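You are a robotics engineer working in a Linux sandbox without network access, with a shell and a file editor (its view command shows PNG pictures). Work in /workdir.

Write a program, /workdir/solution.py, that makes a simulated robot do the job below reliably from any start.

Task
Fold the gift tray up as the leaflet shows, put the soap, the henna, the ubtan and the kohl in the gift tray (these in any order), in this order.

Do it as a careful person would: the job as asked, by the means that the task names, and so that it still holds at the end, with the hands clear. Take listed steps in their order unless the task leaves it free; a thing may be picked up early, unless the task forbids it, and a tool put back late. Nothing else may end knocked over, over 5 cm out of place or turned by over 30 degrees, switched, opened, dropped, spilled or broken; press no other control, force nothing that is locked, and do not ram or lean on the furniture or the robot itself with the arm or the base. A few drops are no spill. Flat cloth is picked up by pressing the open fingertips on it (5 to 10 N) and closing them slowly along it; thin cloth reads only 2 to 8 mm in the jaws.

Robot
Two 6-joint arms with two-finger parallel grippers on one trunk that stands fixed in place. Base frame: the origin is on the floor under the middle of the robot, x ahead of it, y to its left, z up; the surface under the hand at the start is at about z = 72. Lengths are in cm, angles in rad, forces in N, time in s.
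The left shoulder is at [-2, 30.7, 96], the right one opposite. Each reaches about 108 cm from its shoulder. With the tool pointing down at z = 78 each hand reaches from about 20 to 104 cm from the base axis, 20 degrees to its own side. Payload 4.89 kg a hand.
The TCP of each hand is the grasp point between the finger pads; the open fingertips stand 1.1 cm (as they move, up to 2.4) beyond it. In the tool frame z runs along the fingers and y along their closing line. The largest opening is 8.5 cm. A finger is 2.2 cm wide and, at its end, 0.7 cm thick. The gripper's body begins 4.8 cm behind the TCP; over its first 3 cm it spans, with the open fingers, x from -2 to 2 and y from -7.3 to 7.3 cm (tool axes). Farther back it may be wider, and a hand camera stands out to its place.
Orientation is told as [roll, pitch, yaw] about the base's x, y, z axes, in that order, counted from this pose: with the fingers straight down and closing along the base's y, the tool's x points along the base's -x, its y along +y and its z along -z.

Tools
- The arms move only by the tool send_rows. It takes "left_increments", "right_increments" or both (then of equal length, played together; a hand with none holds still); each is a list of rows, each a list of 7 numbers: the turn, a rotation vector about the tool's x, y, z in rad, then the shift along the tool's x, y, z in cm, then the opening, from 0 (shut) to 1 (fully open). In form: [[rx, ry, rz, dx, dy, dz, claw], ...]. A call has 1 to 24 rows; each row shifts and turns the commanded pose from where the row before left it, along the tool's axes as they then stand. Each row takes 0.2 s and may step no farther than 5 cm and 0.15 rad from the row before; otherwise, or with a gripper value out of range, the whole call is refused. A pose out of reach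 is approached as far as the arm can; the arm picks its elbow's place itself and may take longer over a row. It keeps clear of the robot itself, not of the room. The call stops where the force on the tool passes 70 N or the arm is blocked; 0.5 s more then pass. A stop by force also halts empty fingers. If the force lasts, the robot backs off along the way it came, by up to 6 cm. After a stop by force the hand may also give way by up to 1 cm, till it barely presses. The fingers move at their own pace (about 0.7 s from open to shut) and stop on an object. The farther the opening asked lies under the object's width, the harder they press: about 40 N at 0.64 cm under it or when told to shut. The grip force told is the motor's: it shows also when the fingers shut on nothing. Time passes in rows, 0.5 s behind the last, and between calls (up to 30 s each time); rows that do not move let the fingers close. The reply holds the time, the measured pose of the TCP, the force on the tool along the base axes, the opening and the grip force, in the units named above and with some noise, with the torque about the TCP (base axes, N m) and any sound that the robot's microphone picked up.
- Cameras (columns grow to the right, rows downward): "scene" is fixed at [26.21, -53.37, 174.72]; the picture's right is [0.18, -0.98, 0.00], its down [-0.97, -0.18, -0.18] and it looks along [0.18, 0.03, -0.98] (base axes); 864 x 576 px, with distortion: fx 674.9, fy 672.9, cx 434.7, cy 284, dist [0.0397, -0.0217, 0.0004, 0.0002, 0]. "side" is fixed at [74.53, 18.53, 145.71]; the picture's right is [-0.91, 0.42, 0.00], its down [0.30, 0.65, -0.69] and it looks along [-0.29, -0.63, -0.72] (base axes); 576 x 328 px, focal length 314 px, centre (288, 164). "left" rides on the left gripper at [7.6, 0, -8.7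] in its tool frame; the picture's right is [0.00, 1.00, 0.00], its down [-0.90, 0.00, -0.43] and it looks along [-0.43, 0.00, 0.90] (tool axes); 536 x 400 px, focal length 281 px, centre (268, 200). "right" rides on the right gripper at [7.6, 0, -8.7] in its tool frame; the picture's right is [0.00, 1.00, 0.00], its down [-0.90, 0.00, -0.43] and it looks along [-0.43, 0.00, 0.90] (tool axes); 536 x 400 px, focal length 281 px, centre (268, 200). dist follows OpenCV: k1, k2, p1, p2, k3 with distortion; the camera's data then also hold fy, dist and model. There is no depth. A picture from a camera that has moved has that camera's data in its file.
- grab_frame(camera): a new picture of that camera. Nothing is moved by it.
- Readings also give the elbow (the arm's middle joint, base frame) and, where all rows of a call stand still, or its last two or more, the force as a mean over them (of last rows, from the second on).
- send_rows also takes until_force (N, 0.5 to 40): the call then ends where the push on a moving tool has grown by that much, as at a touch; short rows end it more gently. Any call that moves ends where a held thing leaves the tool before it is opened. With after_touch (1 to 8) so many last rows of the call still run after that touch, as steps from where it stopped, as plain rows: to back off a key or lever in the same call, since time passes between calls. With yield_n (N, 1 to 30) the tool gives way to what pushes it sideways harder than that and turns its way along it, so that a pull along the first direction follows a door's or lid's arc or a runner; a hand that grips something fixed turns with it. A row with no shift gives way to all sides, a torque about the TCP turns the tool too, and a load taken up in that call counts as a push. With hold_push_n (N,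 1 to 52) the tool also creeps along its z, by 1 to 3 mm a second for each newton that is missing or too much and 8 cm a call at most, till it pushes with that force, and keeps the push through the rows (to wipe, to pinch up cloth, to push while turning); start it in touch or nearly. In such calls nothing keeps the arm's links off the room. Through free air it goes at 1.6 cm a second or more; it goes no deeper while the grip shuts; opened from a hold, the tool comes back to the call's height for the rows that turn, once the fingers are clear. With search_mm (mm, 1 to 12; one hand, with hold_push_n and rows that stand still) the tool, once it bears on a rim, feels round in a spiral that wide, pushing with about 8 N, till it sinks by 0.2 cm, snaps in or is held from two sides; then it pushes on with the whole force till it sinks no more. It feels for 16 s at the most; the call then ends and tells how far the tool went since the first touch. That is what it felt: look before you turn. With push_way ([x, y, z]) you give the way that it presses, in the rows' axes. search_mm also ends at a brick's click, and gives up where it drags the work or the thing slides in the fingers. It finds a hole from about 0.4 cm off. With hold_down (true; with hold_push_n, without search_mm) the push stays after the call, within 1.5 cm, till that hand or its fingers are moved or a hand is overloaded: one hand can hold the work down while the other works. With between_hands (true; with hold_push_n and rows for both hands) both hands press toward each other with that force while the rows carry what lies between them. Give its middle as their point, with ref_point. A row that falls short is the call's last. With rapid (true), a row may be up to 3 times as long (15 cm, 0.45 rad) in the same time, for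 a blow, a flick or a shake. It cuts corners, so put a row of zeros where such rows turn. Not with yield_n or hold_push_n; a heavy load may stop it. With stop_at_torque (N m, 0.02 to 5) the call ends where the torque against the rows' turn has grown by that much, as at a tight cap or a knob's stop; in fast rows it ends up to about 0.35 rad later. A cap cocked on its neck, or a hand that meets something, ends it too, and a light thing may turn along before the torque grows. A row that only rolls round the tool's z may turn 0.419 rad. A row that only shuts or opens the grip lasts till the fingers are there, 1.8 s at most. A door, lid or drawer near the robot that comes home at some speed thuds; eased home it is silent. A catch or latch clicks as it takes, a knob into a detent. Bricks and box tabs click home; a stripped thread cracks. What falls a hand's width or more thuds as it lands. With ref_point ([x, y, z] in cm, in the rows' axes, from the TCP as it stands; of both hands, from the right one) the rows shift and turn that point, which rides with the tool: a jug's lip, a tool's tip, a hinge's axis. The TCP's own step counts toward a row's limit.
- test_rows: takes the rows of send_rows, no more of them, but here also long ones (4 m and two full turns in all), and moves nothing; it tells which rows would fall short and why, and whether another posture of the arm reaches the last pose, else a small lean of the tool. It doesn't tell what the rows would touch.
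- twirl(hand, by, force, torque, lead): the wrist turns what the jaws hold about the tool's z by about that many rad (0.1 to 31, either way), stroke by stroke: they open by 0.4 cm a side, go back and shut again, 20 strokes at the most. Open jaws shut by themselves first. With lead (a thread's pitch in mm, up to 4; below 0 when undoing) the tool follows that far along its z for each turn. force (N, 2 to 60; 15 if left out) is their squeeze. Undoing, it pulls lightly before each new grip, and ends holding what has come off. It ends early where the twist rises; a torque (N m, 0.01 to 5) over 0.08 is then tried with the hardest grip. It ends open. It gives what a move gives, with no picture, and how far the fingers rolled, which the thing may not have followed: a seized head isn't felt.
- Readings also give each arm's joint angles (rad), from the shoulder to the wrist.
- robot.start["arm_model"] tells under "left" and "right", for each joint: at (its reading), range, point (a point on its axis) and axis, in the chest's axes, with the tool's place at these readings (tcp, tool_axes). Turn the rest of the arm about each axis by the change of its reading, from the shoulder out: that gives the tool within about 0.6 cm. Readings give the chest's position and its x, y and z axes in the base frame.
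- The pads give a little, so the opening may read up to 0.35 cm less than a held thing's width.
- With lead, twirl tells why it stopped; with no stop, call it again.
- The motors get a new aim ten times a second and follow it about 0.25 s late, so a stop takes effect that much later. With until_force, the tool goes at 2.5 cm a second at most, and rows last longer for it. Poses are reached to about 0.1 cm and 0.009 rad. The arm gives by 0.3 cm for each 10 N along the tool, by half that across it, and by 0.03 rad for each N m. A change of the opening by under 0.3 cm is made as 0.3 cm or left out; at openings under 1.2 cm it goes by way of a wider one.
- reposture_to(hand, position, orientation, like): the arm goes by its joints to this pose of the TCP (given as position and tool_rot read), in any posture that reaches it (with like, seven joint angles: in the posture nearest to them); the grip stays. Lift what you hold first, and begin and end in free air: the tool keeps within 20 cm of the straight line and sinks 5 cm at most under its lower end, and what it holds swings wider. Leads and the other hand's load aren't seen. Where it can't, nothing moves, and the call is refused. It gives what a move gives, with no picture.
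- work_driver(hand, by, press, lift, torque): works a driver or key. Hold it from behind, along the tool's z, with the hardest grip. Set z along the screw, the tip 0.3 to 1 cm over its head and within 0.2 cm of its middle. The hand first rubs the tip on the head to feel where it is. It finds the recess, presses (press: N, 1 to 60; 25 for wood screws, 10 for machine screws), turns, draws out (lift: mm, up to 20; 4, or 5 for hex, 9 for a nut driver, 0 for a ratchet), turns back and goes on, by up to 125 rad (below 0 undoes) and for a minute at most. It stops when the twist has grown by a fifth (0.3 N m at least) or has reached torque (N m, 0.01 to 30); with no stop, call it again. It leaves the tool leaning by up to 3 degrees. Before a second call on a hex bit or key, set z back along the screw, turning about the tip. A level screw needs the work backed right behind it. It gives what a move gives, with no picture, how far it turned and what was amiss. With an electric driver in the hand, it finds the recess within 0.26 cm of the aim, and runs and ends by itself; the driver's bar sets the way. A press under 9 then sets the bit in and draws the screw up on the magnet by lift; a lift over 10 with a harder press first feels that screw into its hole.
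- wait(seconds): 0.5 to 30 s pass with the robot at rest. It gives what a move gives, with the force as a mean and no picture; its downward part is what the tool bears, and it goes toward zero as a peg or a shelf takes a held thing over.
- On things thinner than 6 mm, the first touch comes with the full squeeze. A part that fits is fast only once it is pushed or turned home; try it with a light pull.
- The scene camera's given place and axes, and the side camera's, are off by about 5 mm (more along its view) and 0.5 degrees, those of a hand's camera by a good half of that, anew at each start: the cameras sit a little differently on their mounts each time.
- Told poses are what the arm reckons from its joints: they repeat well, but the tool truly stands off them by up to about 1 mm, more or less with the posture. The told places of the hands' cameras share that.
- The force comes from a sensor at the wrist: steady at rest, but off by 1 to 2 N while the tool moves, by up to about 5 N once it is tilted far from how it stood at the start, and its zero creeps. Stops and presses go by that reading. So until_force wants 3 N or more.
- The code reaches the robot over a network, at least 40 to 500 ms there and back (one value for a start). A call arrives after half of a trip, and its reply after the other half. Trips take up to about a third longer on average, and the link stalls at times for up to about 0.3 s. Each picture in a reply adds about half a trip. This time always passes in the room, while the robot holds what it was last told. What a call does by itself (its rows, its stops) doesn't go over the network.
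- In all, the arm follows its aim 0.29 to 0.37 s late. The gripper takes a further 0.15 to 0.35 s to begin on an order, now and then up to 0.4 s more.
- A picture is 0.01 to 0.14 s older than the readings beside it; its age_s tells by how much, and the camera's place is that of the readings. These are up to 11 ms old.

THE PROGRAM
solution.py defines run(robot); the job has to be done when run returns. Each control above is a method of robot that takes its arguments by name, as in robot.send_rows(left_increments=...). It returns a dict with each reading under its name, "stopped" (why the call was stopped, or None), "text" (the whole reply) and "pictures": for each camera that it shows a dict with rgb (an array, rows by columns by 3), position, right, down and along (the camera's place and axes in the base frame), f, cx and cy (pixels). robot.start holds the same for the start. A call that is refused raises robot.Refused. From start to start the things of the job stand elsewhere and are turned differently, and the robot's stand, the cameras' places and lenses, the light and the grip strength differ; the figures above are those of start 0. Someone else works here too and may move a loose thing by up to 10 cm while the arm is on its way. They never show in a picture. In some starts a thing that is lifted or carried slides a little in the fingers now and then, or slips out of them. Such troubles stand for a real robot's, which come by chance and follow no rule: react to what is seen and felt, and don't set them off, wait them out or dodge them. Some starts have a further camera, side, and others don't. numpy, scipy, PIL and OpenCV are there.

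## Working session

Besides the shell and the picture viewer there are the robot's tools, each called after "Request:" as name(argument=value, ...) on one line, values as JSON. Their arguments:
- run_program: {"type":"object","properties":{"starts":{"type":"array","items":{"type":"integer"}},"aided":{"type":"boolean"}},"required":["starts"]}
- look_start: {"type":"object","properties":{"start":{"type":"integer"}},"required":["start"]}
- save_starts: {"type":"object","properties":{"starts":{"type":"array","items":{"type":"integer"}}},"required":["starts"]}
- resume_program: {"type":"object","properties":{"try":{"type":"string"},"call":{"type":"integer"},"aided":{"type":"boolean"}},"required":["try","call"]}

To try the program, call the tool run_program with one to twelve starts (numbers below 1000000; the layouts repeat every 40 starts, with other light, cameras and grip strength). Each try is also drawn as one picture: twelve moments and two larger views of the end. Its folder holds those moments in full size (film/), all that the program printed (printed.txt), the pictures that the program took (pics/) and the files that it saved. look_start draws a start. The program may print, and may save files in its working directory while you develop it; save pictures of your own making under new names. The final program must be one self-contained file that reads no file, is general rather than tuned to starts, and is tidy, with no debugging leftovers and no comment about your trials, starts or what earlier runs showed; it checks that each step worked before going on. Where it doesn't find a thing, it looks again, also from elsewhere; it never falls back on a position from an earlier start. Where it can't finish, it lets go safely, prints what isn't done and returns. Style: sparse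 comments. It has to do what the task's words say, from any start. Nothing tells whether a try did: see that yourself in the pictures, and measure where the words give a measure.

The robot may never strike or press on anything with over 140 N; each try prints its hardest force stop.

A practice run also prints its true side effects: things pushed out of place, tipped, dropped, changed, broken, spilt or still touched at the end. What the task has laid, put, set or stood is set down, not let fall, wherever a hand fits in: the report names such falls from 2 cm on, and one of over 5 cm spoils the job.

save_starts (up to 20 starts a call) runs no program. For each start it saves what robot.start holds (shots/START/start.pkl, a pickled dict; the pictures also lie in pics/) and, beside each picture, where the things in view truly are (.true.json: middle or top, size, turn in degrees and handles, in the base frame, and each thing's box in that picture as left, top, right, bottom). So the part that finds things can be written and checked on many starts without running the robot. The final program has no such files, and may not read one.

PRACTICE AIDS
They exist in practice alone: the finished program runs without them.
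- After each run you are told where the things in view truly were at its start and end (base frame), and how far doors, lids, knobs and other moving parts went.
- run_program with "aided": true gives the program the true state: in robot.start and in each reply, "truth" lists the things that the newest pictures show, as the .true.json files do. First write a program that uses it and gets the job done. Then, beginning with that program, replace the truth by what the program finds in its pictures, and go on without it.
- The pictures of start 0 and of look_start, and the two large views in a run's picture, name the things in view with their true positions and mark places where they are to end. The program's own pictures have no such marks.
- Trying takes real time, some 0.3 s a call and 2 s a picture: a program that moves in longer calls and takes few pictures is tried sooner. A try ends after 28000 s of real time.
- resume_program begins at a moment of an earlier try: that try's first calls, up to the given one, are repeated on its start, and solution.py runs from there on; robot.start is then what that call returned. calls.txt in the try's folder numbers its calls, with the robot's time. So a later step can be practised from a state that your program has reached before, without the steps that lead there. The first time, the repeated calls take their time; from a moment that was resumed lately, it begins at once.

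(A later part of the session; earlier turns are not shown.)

View /workdir/pics/mont0.png

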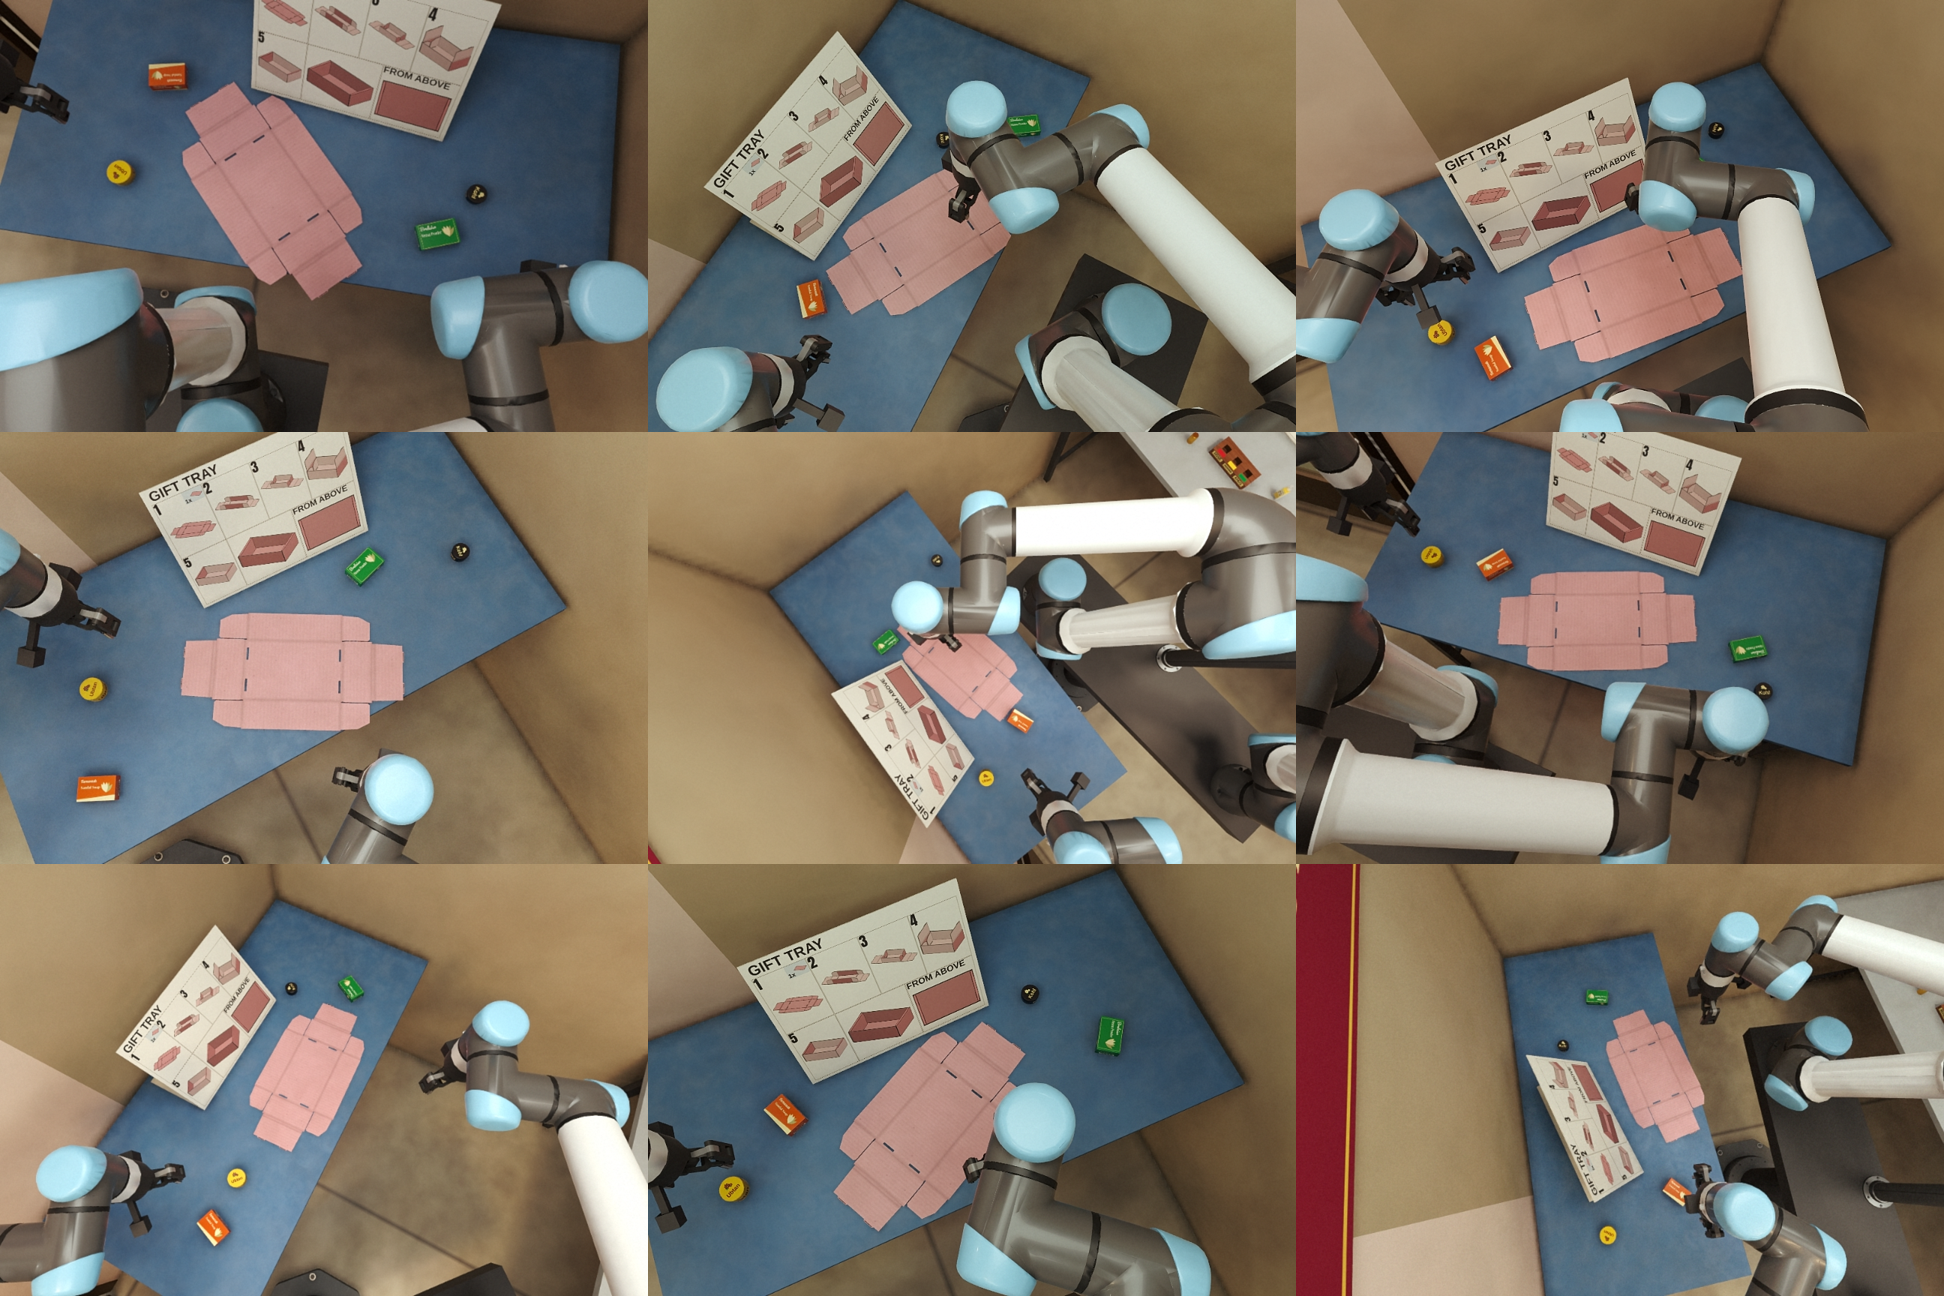

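```bash
cd /workdir; cat > geo.py <<'E'
import json,pickle,numpy as np
from collections import defaultdict
acc=defaultdict(list)
for s in range(30):
    d=pickle.load(open(f'shots/{s}/start.pkl','rb'))
    T={}
    for c in d['pictures']:
        for t in json.load(open(f'shots/{s}/pics/000_{c}.true.json'))['things']: T[t['name']]=t
    g=T['gift tray']; a=np.radians(g['yaw'])
    R=np.array([[np.cos(a),-np.sin(a),0],[np.sin(a),np.cos(a),0],[0,0,1]])
    o=np.array(T['gift tray inside']['top']); o[2]=72
    for n,t in T.items():
        if n.startswith('gift'):
            for k in ['centre','pivot','top']:
                if k in t: acc[n,k].append(R.T@(np.array(t[k])-o))
            if 'handles' in t: acc[n,'h'].append(R.T@(np.array(t['handles'][0])-o))
            if 'axis' in t: acc[n,'ax'].append(R.T@(np.array(t['axis'])))
    if 'leaflet' in T: print(s,T['leaflet'])
for k in sorted(acc): print(k,len(acc[k]),np.mean(acc[k],0).round(2),np.std(acc[k],0).round(2))
E
python3 geo.py; python3 -c "
from PIL import Image
a=Image.open('shots/7/pics/000_scene.png').crop((100,0,480,300)).resize((1520,1200),Image.LANCZOS); a.save('pics/leaf.png')
a=Image.open('shots/3/pics/000_scene.png').crop((220,220,560,420)).resize((1700,1000),Image.LANCZOS); a.save('pics/blank.png')
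"
```

```text
2 {'name': 'leaflet', 'centre': [66.8, -36.7, 85.3], 'size': [42.0, 19.3, 26.5], 'yaw': -85.0, 'tilt': 0, 'foot_top_z': [72.0, 98.5], 'box': [163, 71, 277, 234]}
10 {'name': 'leaflet', 'centre': [71.8, -56.5, 85.3], 'size': [42.0, 19.3, 26.5], 'yaw': -99.0, 'tilt': 0, 'foot_top_z': [72.0, 98.5], 'box': [290, 32, 408, 165]}
11 {'name': 'leaflet', 'centre': [67.9, -43.4, 85.3], 'size': [42.0, 19.3, 26.5], 'yaw': -92.0, 'tilt': 0, 'foot_top_z': [72.0, 98.5], 'box': [106, 60, 246, 207]}
13 {'name': 'leaflet', 'centre': [86.2, -11.5, 85.3], 'size': [42.0, 19.3, 26.5], 'yaw': -57.0, 'tilt': 0, 'foot_top_z': [72.0, 98.5], 'box': [346, 101, 481, 298]}
14 {'name': 'leaflet', 'centre': [76.6, 9.7, 85.3], 'size': [42.0, 19.3, 26.5], 'yaw': -54.0, 'tilt': 0, 'foot_top_z': [72.0, 98.5], 'box': [119, 97, 233, 244]}
15 {'name': 'leaflet', 'centre': [77.1, 2.9, 85.3], 'size': [42.0, 19.3, 26.5], 'yaw': -58.0, 'tilt': 0, 'foot_top_z': [72.0, 98.5], 'box': [90, 67, 228, 163]}
16 {'name': 'leaflet', 'centre': [84.0, -24.9, 85.3], 'size': [42.0, 19.3, 26.5], 'yaw': -70.0, 'tilt': 0, 'foot_top_z': [72.0, 98.5], 'box': [164, 55, 290, 211]}
17 {'name': 'leaflet', 'centre': [80.9, -28.5, 85.3], 'size': [42.0, 19.3, 26.5], 'yaw': -79.0, 'tilt': 0, 'foot_top_z': [72.0, 98.5], 'box': [176, 90, 275, 218]}
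21 {'name': 'leaflet', 'centre': [77.8, -18.1, 85.3], 'size': [42.0, 19.3, 26.5], 'yaw': -79.0, 'tilt': 0, 'foot_top_z': [72.0, 98.5], 'box': [145, 42, 288, 203]}
22 {'name': 'leaflet', 'centre': [82.4, -2.1, 85.3], 'size': [42.0, 19.3, 26.5], 'yaw': -55.0, 'tilt': 0, 'foot_top_z': [72.0, 98.5], 'box': [123, 56, 298, 223]}
24 {'name': 'leaflet', 'centre': [75.9, -21.5, 85.3], 'size': [42.0, 19.3, 26.5], 'yaw': -83.0, 'tilt': 0, 'foot_top_z': [72.0, 98.5], 'box': [112, 61, 259, 229]}
27 {'name': 'leaflet', 'centre': [74.7, -28.6, 85.3], 'size': [42.0, 19.3, 26.5], 'yaw': -80.0, 'tilt': 0, 'foot_top_z': [72.0, 98.5], 'box': [145, 66, 242, 249]}
('gift tray', 'centre') 30 [ 0.01 -0.41  0.1 ] [0.04 0.03 0.  ]
('gift tray back wall', 'ax') 16 [ 1. -0.  0.] [0.   0.01 0.  ]
('gift tray back wall', 'centre') 16 [0.03 9.41 0.1 ] [0.06 0.05 0.  ]
('gift tray back wall', 'pivot') 16 [0.01 6.24 0.1 ] [0.04 0.04 0.  ]
('gift tray front wall', 'ax') 20 [-1.  0.  0.] [0.   0.01 0.  ]
('gift tray front wall', 'centre') 20 [  0.   -10.23   0.1 ] [0.06 0.03 0.  ]
('gift tray front wall', 'pivot') 20 [ 0.   -7.07  0.1 ] [0.05 0.04 0.  ]
('gift tray inside', 'top') 30 [0.  0.  0.3] [0. 0. 0.]
('gift tray left back ear', 'ax') 26 [0. 1. 0.] [0.01 0.   0.  ]
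('gift tray left back ear', 'centre') 26 [-13.47   9.28   0.1 ] [0.07 0.08 0.  ]
('gift tray left back ear', 'h') 26 [-15.93   8.87   0.1 ] [0.07 0.1  0.  ]
('gift tray left back ear', 'pivot') 26 [-10.47   9.47   0.1 ] [0.06 0.06 0.  ]
('gift tray left front ear', 'ax') 19 [0. 1. 0.] [0.01 0.   0.  ]
('gift tray left front ear', 'centre') 19 [-13.49 -10.08   0.1 ] [0.07 0.06 0.  ]
('gift tray left front ear', 'h') 19 [-15.94  -9.69   0.1 ] [0.06 0.08 0.  ]
('gift tray left front ear', 'pivot') 19 [-10.49 -10.28   0.1 ] [0.07 0.06 0.  ]
('gift tray left inner wall', 'ax') 27 [0. 1. 0.] [0.01 0.   0.  ]
('gift tray left inner wall', 'centre') 27 [-20.92  -0.37   0.1 ] [0.03 0.1  0.  ]
('gift tray left inner wall', 'h') 27 [-23.25  -0.36   0.1 ] [0.04 0.12 0.  ]
('gift tray left inner wall', 'pivot') 27 [-17.81  -0.38   0.1 ] [0.04 0.1  0.  ]
('gift tray left outer wall', 'ax') 27 [0. 1. 0.] [0.01 0.   0.  ]
('gift tray left outer wall', 'centre') 27 [-14.01  -0.39   0.1 ] [0.04 0.08 0.  ]
('gift tray left outer wall', 'pivot') 27 [-10.83  -0.4    0.1 ] [0.04 0.07 0.  ]
('gift tray left wall top', 'ax') 27 [0. 1. 0.] [0.01 0.   0.  ]
('gift tray left wall top', 'centre') 27 [-17.49  -0.37   0.1 ] [0.04 0.1  0.  ]
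('gift tray left wall top', 'pivot') 27 [-17.14  -0.38   0.1 ] [0.04 0.1  0.  ]
('gift tray right back ear', 'ax') 10 [-0. -1.  0.] [0.01 0.   0.  ]
('gift tray right back ear', 'centre') 10 [13.49  9.23  0.1 ] [0.05 0.09 0.  ]
('gift tray right back ear', 'h') 10 [15.95  8.83  0.1 ] [0.05 0.09 0.  ]
('gift tray right back ear', 'pivot') 10 [10.5   9.44  0.1 ] [0.05 0.09 0.  ]
('gift tray right front ear', 'ax') 20 [-0. -1.  0.] [0.01 0.   0.  ]
('gift tray right front ear', 'centre') 20 [ 13.46 -10.1    0.1 ] [0.06 0.08 0.  ]
('gift tray right front ear', 'h') 20 [15.92 -9.71  0.1 ] [0.06 0.08 0.  ]
('gift tray right front ear', 'pivot') 20 [ 10.47 -10.3    0.1 ] [0.06 0.06 0.  ]
('gift tray right inner wall', 'ax') 23 [-0. -1.  0.] [0.01 0.   0.  ]
('gift tray right inner wall', 'centre') 23 [20.92 -0.43  0.1 ] [0.03 0.11 0.  ]
('gift tray right inner wall', 'h') 23 [23.24 -0.44  0.1 ] [0.04 0.13 0.  ]
('gift tray right inner wall', 'pivot') 23 [17.81 -0.42  0.1 ] [0.04 0.09 0.  ]
('gift tray right outer wall', 'ax') 21 [-0. -1.  0.] [0.01 0.   0.  ]
('gift tray right outer wall', 'centre') 21 [13.99 -0.41  0.1 ] [0.03 0.09 0.  ]
('gift tray right outer wall', 'pivot') 21 [10.83 -0.42  0.1 ] [0.05 0.07 0.  ]
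('gift tray right wall top', 'ax') 24 [-0. -1.  0.] [0.01 0.   0.  ]
('gift tray right wall top', 'centre') 24 [17.48 -0.44  0.1 ] [0.04 0.09 0.  ]
('gift tray right wall top', 'pivot') 24 [17.13 -0.43  0.1 ] [0.04 0.11 0.  ]
```

View /workdir/pics/leaf.png

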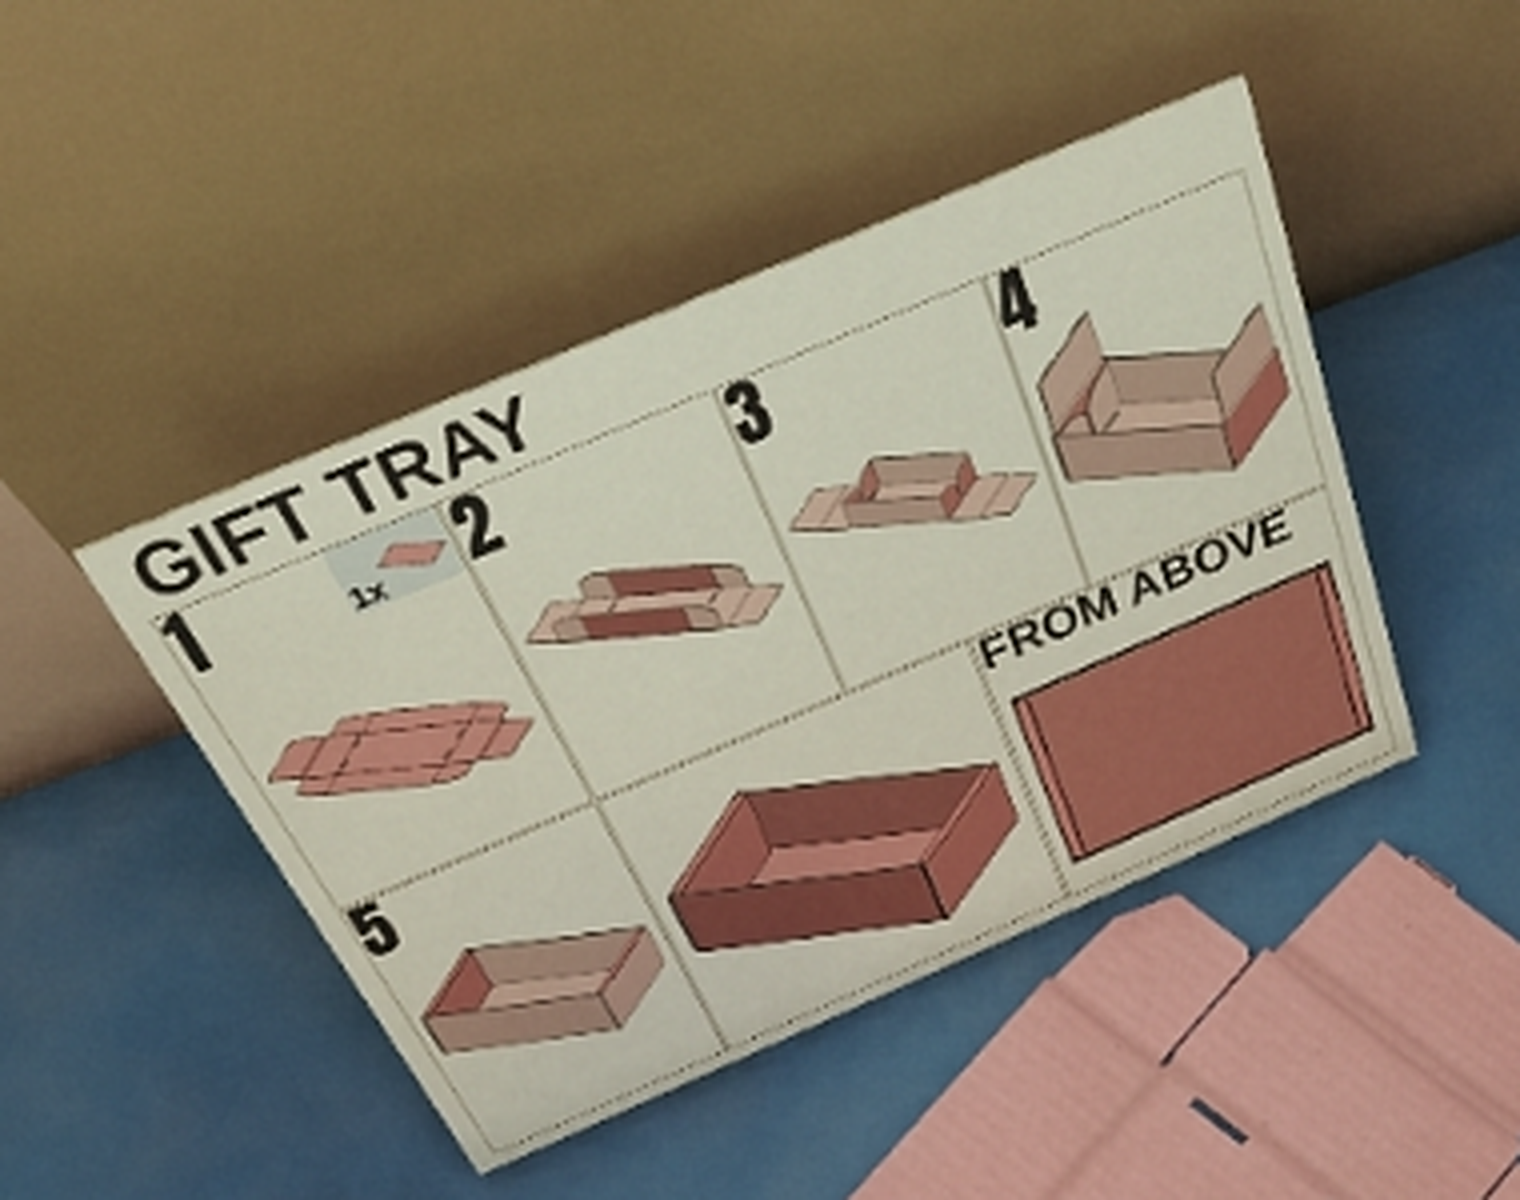

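View /workdir/pics/blank.png

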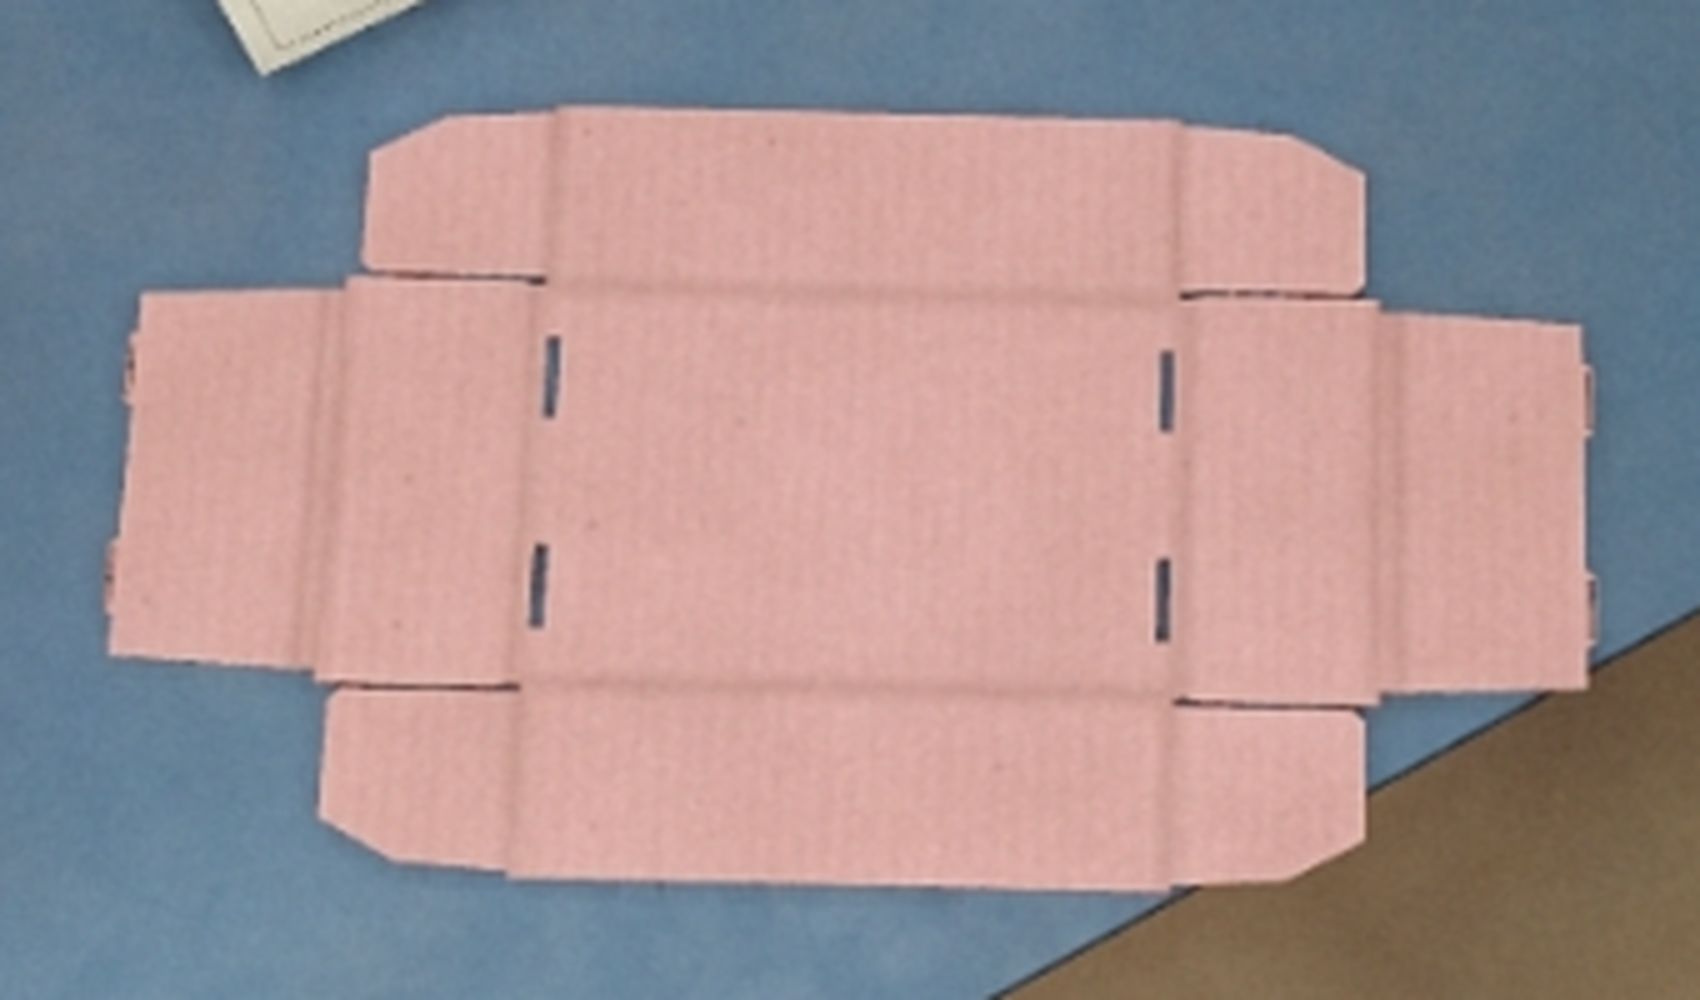

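```bash
cd /workdir; mkdir -p dev
cat > dev/lib.py <<'E'
import numpy as np, cv2, pickle
from scipy.spatial.transform import Rotation as Rot
from PIL import Image
np.set_printoptions(precision=2, suppress=True, linewidth=200)
R0 = np.diag([-1., 1., -1.])
def V(*a): return np.array(a, float)
def unit(v): return np.asarray(v, float) / np.linalg.norm(v)
def rot(axis, a): return Rot.from_rotvec(unit(axis) * a).as_matrix()
X, Y, Z = np.eye(3)
rad = np.radians
def tip(w):
    return 1.1 + np.sqrt(5.75**2 - (3.7 - (8.54 - w) / 2) ** 2) - 4.4
def frame(z, y):
    z = unit(z); y = unit(y - z * (y @ z)); return np.column_stack([np.cross(y, z), y, z])

class Bot:
    def __init__(s, robot):
        s.r = robot; s.last = robot.start; s.cmd = {}; s.truth = {}; s.n = 0
        s.take(robot.start)
        for h in ('left', 'right'):
            s.cmd[h] = [*s.pose(h), min(8.5, s.last[h + '_opening'])]
    def take(s, rep):
        for t in rep.get('truth') or []:
            s.truth[t['name']] = t
        if 'left_position' in rep: s.last = rep
        return rep
    def pose(s, h):
        return V(*s.last[h + '_position']), Rot.from_euler('xyz', s.last[h + '_tool_rot']).as_matrix() @ R0
    def force(s, h): return V(*s.last[h + '_wrist_force'])
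    def sync(s, h):
        s.cmd[h][:2] = s.pose(h)
    def rows(s, paths, step=4.5, turn=0.14):
        n = max(len(p) for p in paths.values())
        out = {h: [] for h in paths}; poses = {h: [] for h in paths}
        cur = {h: list(s.cmd[h]) for h in paths}
        for i in range(n):
            tg = {h: p[min(i, len(p) - 1)] for h, p in paths.items()}
            k = 1
            rv = {}
            for h in paths:
                rv[h] = Rot.from_matrix(cur[h][1].T @ tg[h][1]).as_rotvec()
                k = max(k, int(np.ceil(np.linalg.norm(tg[h][0] - cur[h][0]) / step)), int(np.ceil(np.linalg.norm(rv[h]) / turn)))
            for h in paths:
                p, R, w = cur[h]; d = (tg[h][0] - p) / k; dR = Rot.from_rotvec(rv[h] / k).as_matrix()
                for j in range(1, k + 1):
                    wj = w + (tg[h][2] - w) * j / k
                    out[h].append([*map(float, rv[h] / k), *map(float, R.T @ d), float(np.clip(wj / 8.5, 0, 1))])
                    p = p + d; R = R @ dR
                    poses[h].append([p, R, wj])
                cur[h] = [p, R, tg[h][2]]
        return out, poses
    def play(s, paths, step=4.5, turn=0.14, **kw):
        out, poses = s.rows(paths, step, turn)
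        n = len(next(iter(out.values())))
        for i in range(0, n, 24):
            rep = s.take(s.r.send_rows(**{h + '_increments': out[h][i:i + 24] for h in out}, **kw)); s.n += 1
            for h in out: s.cmd[h] = list(poses[h][min(i + 24, n) - 1])
            if rep['stopped']:
                print('  stopped:', rep['stopped'])
                for h in out: s.sync(h)
                break
        return rep
    def go(s, h, p=None, R=None, w=None, **kw):
        c = s.cmd[h]
        return s.play({h: [(c[0] if p is None else p, c[1] if R is None else R, c[2] if w is None else w)]}, **kw)
    def snap(s, cam, name=None):
        rep = s.take(s.r.grab_frame(camera=cam)); s.n += 1
        return rep['pictures'][cam]
    def angles(s, *cams):
        s.truth = {}
        for c in cams or ('scene',): s.snap(c)
        g = s.truth.get('gift tray', {})
        ab = lambda n: ''.join(w[0] for w in n.split()[2:])
        print('   ANG', {ab(n): t['now'] for n, t in sorted(s.truth.items()) if 'now' in t}, g.get('centre'), g.get('yaw'), g.get('tilt'))
    def show(s, h, tag=''):
        p, R = s.pose(h); c = s.cmd[h]
        print(f'[{s.n}]', tag, h, 'p', p, 'err', p - c[0], 'rerr', Rot.from_matrix(R @ c[1].T).as_rotvec().round(3).tolist(), 'w', s.last[h + '_opening'], round(c[2], 2), 'F', s.force(h), 'T', s.last[h + '_torque'], 'g', s.last[h + '_finger_force'])
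    def tray(s):
        g = s.truth['gift tray']
        return V(g['centre'][0], g['centre'][1], 72), rot(Z, rad(g['yaw']))
E
cat > dev/mk.sh <<'E'
#!/bin/bash
cd /workdir; cat dev/lib.py $(for a in "$@"; do echo dev/$a.py; done) > solution.py
E
chmod +x dev/mk.sh
cat > dev/e1.py <<'E'
def run(robot):
    b = Bot(robot)
    o, T = b.tray()
    print(o, T)
    h = 'right'
    u = T[:, 1] * (-1)      # outward, front wall
    if u[0] > 0: u = -u
    print('u', u)
    ysign = 1 if np.cross(u, -Z)[0] < 0 else -1
    def pose(yi, zi, w, phi):
        # inner fingertip's inner edge at (yi, zi); phi: roll that lifts the outer finger
        e = u * np.cos(phi) + Z * np.sin(phi); z = u * np.sin(phi) - Z * np.cos(phi)
        R = frame(z, e * ysign)
        return (o + u * yi + Z * zi + e * w / 2 - z * tip(w), R, w)
    rep = b.play({h: [pose(5.8, 12, 8.0, 0)]}); print(rep['text']); print(rep.keys(), list(rep['pictures']))
    b.show(h, 'above')
    b.angles('right')
    b.play({h: [pose(5.8, 1.2, 8.0, -0.03)]}); b.show(h, 'low')
    rep = b.play({h: [pose(5.8, -1, 8.0, -0.03)]}, step=0.2, until_force=4); b.show(h, 'touch'); print(rep['text'])
    b.go(h); b.show(h, 'still')
    b.go(h, b.cmd[h][0] - Z * 0.2); b.show(h, 'down .2')
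    b.go(h); b.show(h, 'still')
    b.angles('right', 'side')
E
dev/mk.sh e1
```

```text
(no output)
```

Request:
run_program(starts=[13], aided=true)

```text
start 13: the program ran to its end; ended at 11 s after 9 calls; force stops 0; side effects: gift tray is still touched; picture: runs/003_start13/film.png
truly, at the start (base frame, cm): gift tray middle [59.5, -19.4, 72.1], turned -51.0 degrees; soap middle [32.0, 5.9, 73.3], turned -109.0 degrees; gift tray inside top [59.8, -19.1, 72.3], turned -51.0 degrees; henna middle [69.1, -45.8, 73.1], turned -159.0 degrees; ubtan middle [53.8, 25.0, 73.5], turned -159.0 degrees; kohl middle [91.5, -38.4, 73.1], turned 4.0 degrees; gift tray left back ear middle [58.7, -2.8, 72.1], turned to 0.0 degrees (shut 90.0, open 0.0); gift tray left wall top middle [48.6, -5.7, 72.1], turned to 0.0 degrees (shut 90.0, open 0.0); gift tray left inner wall middle [46.5, -3.0, 72.1], turned to 0.0 degrees (shut 90.0, open 0.0); gift tray left outer wall middle [50.8, -8.4, 72.1], turned to 0.0 degrees (shut 90.0, open 0.0); gift tray back wall middle [67.2, -13.3, 72.1], turned to 0.0 degrees (shut 90.0, open 0.0); leaflet middle [86.2, -11.5, 85.3], turned -57.0 degrees; gift tray right front ear middle [60.3, -36.0, 72.1], turned to 0.0 degrees (shut 90.0, open 0.0); gift tray right wall top middle [70.4, -33.1, 72.1], turned to 0.0 degrees (shut 90.0, open 0.0); gift tray right inner wall middle [72.5, -35.7, 72.1], turned to 0.0 degrees (shut 90.0, open 0.0); gift tray right outer wall middle [68.2, -30.3, 72.1], turned to 0.0 degrees (shut 90.0, open 0.0)
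truly, at the end (base frame, cm): gift tray middle [59.5, -19.4, 72.1], turned -51.0 degrees; soap middle [32.0, 5.9, 73.3], turned -109.0 degrees; gift tray inside top [59.8, -19.1, 72.3], turned -51.0 degrees; henna middle [69.1, -45.8, 73.1], turned -159.0 degrees; ubtan middle [53.8, 25.0, 73.5], turned -159.0 degrees; kohl middle [91.5, -38.4, 73.1], turned 4.0 degrees; gift tray front wall middle [51.8, -25.5, 72.1], turned to 0.0 degrees (shut 90.0, open 0.0); gift tray right front ear middle [60.3, -36.0, 72.2], turned to 0.0 degrees (shut 90.0, open 0.0); gift tray left front ear middle [43.5, -14.9, 72.2], turned to 0.0 degrees (shut 90.0, open 0.0); gift tray right outer wall middle [68.2, -30.3, 72.2], turned to 0.0 degrees (shut 90.0, open 0.0); gift tray left outer wall middle [50.8, -8.4, 72.2], turned to 0.0 degrees (shut 90.0, open 0.0); gift tray back wall middle [67.2, -13.3, 72.1], turned to -0.0 degrees (shut 90.0, open 0.0); gift tray right wall top middle [70.4, -33.1, 72.2], turned to -0.0 degrees (shut 90.0, open 0.0); gift tray left wall top middle [48.6, -5.7, 72.2], turned to -0.0 degrees (shut 90.0, open 0.0); gift tray right inner wall middle [72.5, -35.7, 72.2], turned to -0.0 degrees (shut 90.0, open 0.0); gift tray left inner wall middle [46.5, -3.0, 72.2], turned to -0.0 degrees (shut 90.0, open 0.0)
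truly, parts that move: gift tray left back ear turns from 90 (shut) to 0 (open) degrees: 0 at the start, 0 to 0 on the way, 0 at the end; gift tray left wall top turns from 90 (shut) to 0 (open) degrees: 0 at the start, 0 to 0 on the way, -0 at the end; gift tray left inner wall turns from 90 (shut) to 0 (open) degrees: 0 at the start, 0 to 0 on the way, -0 at the end; gift tray left outer wall turns from 90 (shut) to 0 (open) degrees: 0 at the start, 0 to 0 on the way, 0 at the end; gift tray back wall turns from 90 (shut) to 0 (open) degrees: 0 at the start, 0 to 0 on the way, -0 at the end; gift tray right front ear turns from 90 (shut) to 0 (open) degrees: 0 at the start, 0 to 0 on the way, 0 at the end; gift tray right wall top turns from 90 (shut) to 0 (open) degrees: 0 at the start, 0 to 0 on the way, -0 at the end; gift tray right inner wall turns from 90 (shut) to 0 (open) degrees: 0 at the start, 0 to 0 on the way, -0 at the end
 'right_tool_rot', 'right_wrist_force', 'right_torque', 'right_opening', 'right_finger_force', 'right_joint angles', 'right_elbow', "right joints allow a turn about the tool's z of", 'chest position', 'chest axes', 'truth', 'pictures']) []
[1] above right p [ 51.82 -25.53  85.34] err [-0.06  0.04  0.03] rerr [-0.001, 0.002, 0.002] w 7.92 8.0 F [-0.1  0.  -0.1] T [0.02, -0.02, 0.0] g 0.2
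   ANG {'bw': 0.0, 'fw': 0.0, 'lfe': 0.0, 'liw': 0.0, 'low': 0.0, 'lwt': 0.0, 'rfe': 0.0, 'riw': 0.0, 'row': 0.0, 'rwt': 0.0} [59.5, -19.4, 72.1] -51.0 0
[3] low right p [ 51.84 -25.56  74.43] err [-0.01  0.03  0.04] rerr [0.001, -0.002, 0.0] w 7.92 8.0 F [ 0.4 -0.1  0.1] T [0.02, 0.03, 0.01] g 0.1
  stopped: stopped in row 8 (right hand): the force on the tool changed by as much as was asked; the commanded pose now lies on the row's line, as far along as the tool got
[4] touch right p [ 51.88 -25.58  73.51] err [0. 0. 0.] rerr [0.0, 0.0, 0.0] w 7.92 8.0 F [-0.3  0.2  1.2] T [0.04, -0.06, -0.01] g 0.4
t: 7.0
left_position: [64.1, 8.4, 97.41]
left_tool_rot: [0.0, 0.002, 0.0]
left_wrist_force: [-0.1, 0.3, -0.5]
left_torque: [-0.04, -0.03, 0.02]
left_opening: 8.52
left_finger_force: 0.1
left_joint angles: [0.323, 0.454, 0.0, 1.442, 1.895, 1.571, 0.323]
left_elbow: [23.49, 35.4, 134.19]
right_position: [51.88, -25.58, 73.51]
right_tool_rot: [0.033, 0.0, -0.888]
right_wrist_force: [-0.3, 0.2, 1.2]
right_torque: [0.04, -0.06, -0.01]
right_opening: 7.92
right_finger_force: 0.4
right_joint angles: [0.056, 0.499, 0.0, 2.229, 2.756, 1.552, 0.944]
right_elbow: [26.3, -40.18, 133.3]
right joints allow a turn about the tool's z of: [2.094, -4.014]
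chest position: [-0.01, 0.01, 96.01]
chest axes: [[1.0, 0.0, 0.0], [0.0, 1.0, 0.0], [0.0, 0.0, 1.0]]
stopped in row 8 (right hand): the force on the tool changed by as much as was asked; the commanded pose now lies on the row's line, as far along as the tool got
[5] still right p [ 51.88 -25.57  73.51] err [0.   0.01 0.  ] rerr [0.0, 0.0, 0.0] w 7.92 8.0 F [0.2 0.  1.1] T [0.04, 0.01, -0.01] g 0.4
[6] down .2 right p [ 51.87 -25.59  73.48] err [-0.01 -0.01  0.17] rerr [0.0, -0.002, 0.0] w 7.95 8.0 F [1.5 1.  4.3] T [0.01, -0.02, -0.02] g 1.4
[7] still right p [ 51.87 -25.59  73.48] err [-0.01 -0.01  0.17] rerr [0.001, -0.002, -0.0] w 7.95 8.0 F [1.5 1.  4. ] T [0.03, -0.02, -0.02] g 1.7
   ANG {'bw': -0.0, 'fw': 0.0, 'lfe': 0.0, 'liw': -0.0, 'low': 0.0, 'lwt': -0.0, 'rfe': 0.0, 'riw': -0.0, 'row': 0.0, 'rwt': -0.0} [59.5, -19.4, 72.1] -51.0 0
```

```bash
cd /workdir; cat > dev/e2.py <<'E'
def run(robot):
    b = Bot(robot)
    o, T = b.tray()
    h = 'right'
    u = T[:, 1] * (-1)      # outward, front wall
    if u[0] > 0: u = -u
    ysign = 1 if np.cross(u, -Z)[0] < 0 else -1
    def pose(yi, zi, w, phi):
        e = u * np.cos(phi) + Z * np.sin(phi); z = u * np.sin(phi) - Z * np.cos(phi)
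        R = frame(z, e * ysign)
        zi = zi + max(0, 0.75 * np.sin(phi))
        return (o + u * yi + Z * zi + e * w / 2 - z * tip(w), R, w)
    # observer
    a = T[:, 0] if T[1, 0] > 0 else -T[:, 0]
    zz = unit(-a * 0.9 - Z * 0.75)
    R = frame(zz, np.cross(zz, -Z))
    if R[2,0] > 0: R = R @ np.diag([-1,-1,1])
    print(R)
    b.play({h: [pose(5.6, 12, 8.0, 0)]})
    b.play({h: [pose(5.6, 1.0, 8.0, -0.03)]})
    b.play({h: [pose(5.6, 0.0, 8.0, -0.025)]}, step=0.3); b.show(h, 'press')
    b.play({h: [pose(5.6, 0.0, 7.0, -0.025)]}, step=0.1); b.show(h, 'squeeze')
    b.angles('right')
    for phi, w in [(5, 7.0), (12, 6.7), (20, 6.4), (30, 6.0), (35, 5.0), (35, 4.0), (25, 3.0), (10, 2.0), (0, 1.5), (10,1.2), (25, 1.2)]:
        c = b.cmd[h]
        b.play({h: [pose(5.6, 0.0, w, rad(phi))]}, step=0.3, turn=0.04); b.show(h, f'{phi}')
        b.angles('right')
    b.play({h: [pose(5.6, 0.6, 1.2, 0)]}, step=0.3, turn=0.06)
    b.play({h: [pose(4.6, 0.6, 6, 0)]}, step=0.3, turn=0.06)
    b.angles('right')
    b.play({h: [pose(4.6, 15, 6, 0)]})
    b.angles('right')
    robot.wait(seconds=20)
    b.angles('right', 'side')
E
dev/mk.sh e2
```

```text
(no output)
```

Request:
run_program(starts=[13], aided=true)

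```text
start 13: the program ran to its end; ended at 64 s after 35 calls; force stops 0; side effects: none; picture: runs/004_start13/film.png
truly, at the start (base frame, cm): gift tray middle [59.5, -19.4, 72.1], turned -51.0 degrees; soap middle [32.0, 5.9, 73.3], turned -109.0 degrees; gift tray inside top [59.8, -19.1, 72.3], turned -51.0 degrees; henna middle [69.1, -45.8, 73.1], turned -159.0 degrees; ubtan middle [53.8, 25.0, 73.5], turned -159.0 degrees; kohl middle [91.5, -38.4, 73.1], turned 4.0 degrees; gift tray left back ear middle [58.7, -2.8, 72.1], turned to 0.0 degrees (shut 90.0, open 0.0); gift tray left wall top middle [48.6, -5.7, 72.1], turned to 0.0 degrees (shut 90.0, open 0.0); gift tray left inner wall middle [46.5, -3.0, 72.1], turned to 0.0 degrees (shut 90.0, open 0.0); gift tray left outer wall middle [50.8, -8.4, 72.1], turned to 0.0 degrees (shut 90.0, open 0.0); gift tray back wall middle [67.2, -13.3, 72.1], turned to 0.0 degrees (shut 90.0, open 0.0); leaflet middle [86.2, -11.5, 85.3], turned -57.0 degrees; gift tray right front ear middle [60.3, -36.0, 72.1], turned to 0.0 degrees (shut 90.0, open 0.0); gift tray right wall top middle [70.4, -33.1, 72.1], turned to 0.0 degrees (shut 90.0, open 0.0); gift tray right inner wall middle [72.5, -35.7, 72.1], turned to 0.0 degrees (shut 90.0, open 0.0); gift tray right outer wall middle [68.2, -30.3, 72.1], turned to 0.0 degrees (shut 90.0, open 0.0)
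truly, at the end (base frame, cm): gift tray middle [59.9, -19.1, 72.1], turned -51.0 degrees; soap middle [32.0, 5.9, 73.3], turned -109.0 degrees; gift tray inside top [60.3, -18.8, 72.3], turned -51.0 degrees; henna middle [69.1, -45.8, 73.1], turned -159.0 degrees; ubtan middle [53.8, 25.0, 73.5], turned -159.0 degrees; kohl middle [91.5, -38.4, 73.1], turned 4.0 degrees; gift tray front wall middle [52.3, -25.2, 72.2], turned to 0.0 degrees (shut 90.0, open 0.0); gift tray right front ear middle [60.8, -35.7, 72.2], turned to 0.0 degrees (shut 90.0, open 0.0); gift tray left front ear middle [44.0, -14.6, 72.2], turned to 0.0 degrees (shut 90.0, open 0.0); gift tray right outer wall middle [68.7, -30.0, 72.2], turned to 0.0 degrees (shut 90.0, open 0.0); gift tray left outer wall middle [51.2, -8.1, 72.2], turned to 0.0 degrees (shut 90.0, open 0.0); gift tray back wall middle [67.6, -13.0, 72.2], turned to 0.0 degrees (shut 90.0, open 0.0); gift tray right wall top middle [70.8, -32.8, 72.2], turned to -0.0 degrees (shut 90.0, open 0.0); gift tray left wall top middle [49.1, -5.4, 72.2], turned to -0.0 degrees (shut 90.0, open 0.0); gift tray right back ear middle [75.9, -23.6, 72.2], turned to 0.0 degrees (shut 90.0, open 0.0); gift tray right inner wall middle [73.0, -35.5, 72.2], turned to -0.0 degrees (shut 90.0, open 0.0)
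truly, parts that move: gift tray left back ear turns from 90 (shut) to 0 (open) degrees: 0 at the start, 0 to 0 on the way, 0 at the end; gift tray left wall top turns from 90 (shut) to 0 (open) degrees: 0 at the start, 0 to 0 on the way, -0 at the end; gift tray left inner wall turns from 90 (shut) to 0 (open) degrees: 0 at the start, 0 to 0 on the way, -0 at the end; gift tray left outer wall turns from 90 (shut) to 0 (open) degrees: 0 at the start, 0 to 0 on the way, 0 at the end; gift tray back wall turns from 90 (shut) to 0 (open) degrees: 0 at the start, 0 to 0 on the way, 0 at the end; gift tray right front ear turns from 90 (shut) to 0 (open) degrees: 0 at the start, 0 to 0 on the way, 0 at the end; gift tray right wall top turns from 90 (shut) to 0 (open) degrees: 0 at the start, 0 to 0 on the way, -0 at the end; gift tray right inner wall turns from 90 (shut) to 0 (open) degrees: 0 at the start, 0 to 0 on the way, -0 at the end
.002] w 5.01 5.0 F [-0.8  2.1  1.1] T [-0.27, -0.03, 0.15] g 0.0
   ANG {'bw': 0.0, 'fw': 1.2, 'lbe': 0.0, 'lfe': 0.0, 'low': 0.0, 'lwt': -0.0, 'rbe': 0.0, 'rfe': 0.0, 'row': 0.0, 'rwt': -0.0} [59.8, -19.1, 72.1] -52.0 0
[16] 35 right p [ 54.88 -23.16  75.42] err [-0.01 -0.02 -0.02] rerr [-0.0, 0.004, -0.002] w 4.05 4.0 F [-1.4  2.2  1.4] T [-0.26, -0.04, 0.17] g 0.1
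   ANG {'bw': 0.0, 'fw': 1.2, 'lbe': 0.0, 'lfe': 0.0, 'low': 0.0, 'lwt': -0.0, 'rbe': 0.0, 'rfe': 0.0, 'row': 0.0, 'rwt': -0.0} [59.9, -19.1, 72.1] -52.0 0
[18] 25 right p [ 54.91 -23.12  75.17] err [0.04 0.03 0.07] rerr [-0.003, 0.0, 0.0] w 3.03 3.0 F [-0.5  1.7  2.3] T [-0.23, -0.04, 0.09] g 0.1
   ANG {'bw': 0.0, 'fw': 1.2, 'lbe': 0.0, 'lfe': 0.0, 'low': 0.0, 'lwt': -0.0, 'rbe': 0.0, 'rfe': 0.0, 'row': -0.0, 'rwt': 0.0} [60.0, -19.1, 72.1] -52.0 0
[20] 10 right p [ 54.77 -23.22  74.82] err [0.06 0.06 0.12] rerr [0.001, 0.002, 0.003] w 1.92 2.0 F [-0.3  0.5  3.5] T [-0.08, 0.03, -0.01] g 0.1
   ANG {'bw': 0.0, 'fw': 1.2, 'lbe': 0.0, 'lfe': 0.0, 'low': 0.0, 'lwt': -0.0, 'rbe': 0.0, 'rfe': 0.0, 'row': 0.0, 'rwt': 0.0} [59.9, -19.1, 72.1] -51.0 0
[22] 0 right p [ 54.59 -23.34  74.71] err [0.02 0.06 0.26] rerr [-0.001, 0.002, 0.0] w 1.35 1.5 F [-1.8 -0.1  7.6] T [-0.09, 0.11, -0.05] g 0.1
   ANG {'bw': 0.0, 'fw': -0.0, 'lbe': 0.0, 'lfe': 0.0, 'low': 0.0, 'lwt': -0.0, 'rbe': 0.0, 'rfe': 0.0, 'row': 0.0, 'rwt': 0.0} [59.9, -19.1, 72.2] -51.0 0
[24] 10 right p [ 55.12 -22.97  74.79] err [0.1  0.06 0.14] rerr [0.002, 0.001, -0.002] w 1.08 1.2 F [-0.5  0.5  4.3] T [-0.11, -0.03, 0.0] g 0.1
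   ANG {'bw': 0.0, 'fw': 0.0, 'lbe': 0.0, 'lfe': 0.0, 'low': 0.0, 'lwt': -0.0, 'rbe': 0.0, 'rfe': 0.0, 'row': 0.0, 'rwt': 0.0} [59.9, -19.1, 72.1] -51.0 0
[26] 25 right p [ 55.59 -22.62  74.86] err [ 0.06 -0.01  0.07] rerr [-0.0, -0.003, -0.003] w 1.08 1.2 F [0.1 2.3 3.2] T [-0.26, 0.04, 0.05] g 0.0
   ANG {'bw': 0.0, 'fw': 0.0, 'lbe': 0.0, 'lfe': 0.0, 'low': 0.0, 'lwt': -0.0, 'rbe': 0.0, 'rfe': 0.0, 'row': 0.0, 'rwt': -0.0} [59.9, -19.1, 72.1] -51.0 0
   ANG {'bw': 0.0, 'fw': 0.0, 'lfe': 0.0, 'low': 0.0, 'lwt': -0.0, 'rbe': 0.0, 'rfe': 0.0, 'riw': -0.0, 'row': 0.0, 'rwt': -0.0} [59.9, -19.1, 72.1] -51.0 0
   ANG {'bw': 0.0, 'fw': 0.0, 'lfe': 0.0, 'low': 0.0, 'lwt': -0.0, 'rbe': 0.0, 'rfe': 0.0, 'riw': -0.0, 'row': 0.0, 'rwt': -0.0} [59.9, -19.1, 72.1] -51.0 0
   ANG {'bw': 0.0, 'fw': 0.0, 'lfe': 0.0, 'low': 0.0, 'lwt': -0.0, 'rbe': 0.0, 'rfe': 0.0, 'riw': -0.0, 'row': 0.0, 'rwt': -0.0} [59.9, -19.1, 72.1] -51.0 0
```

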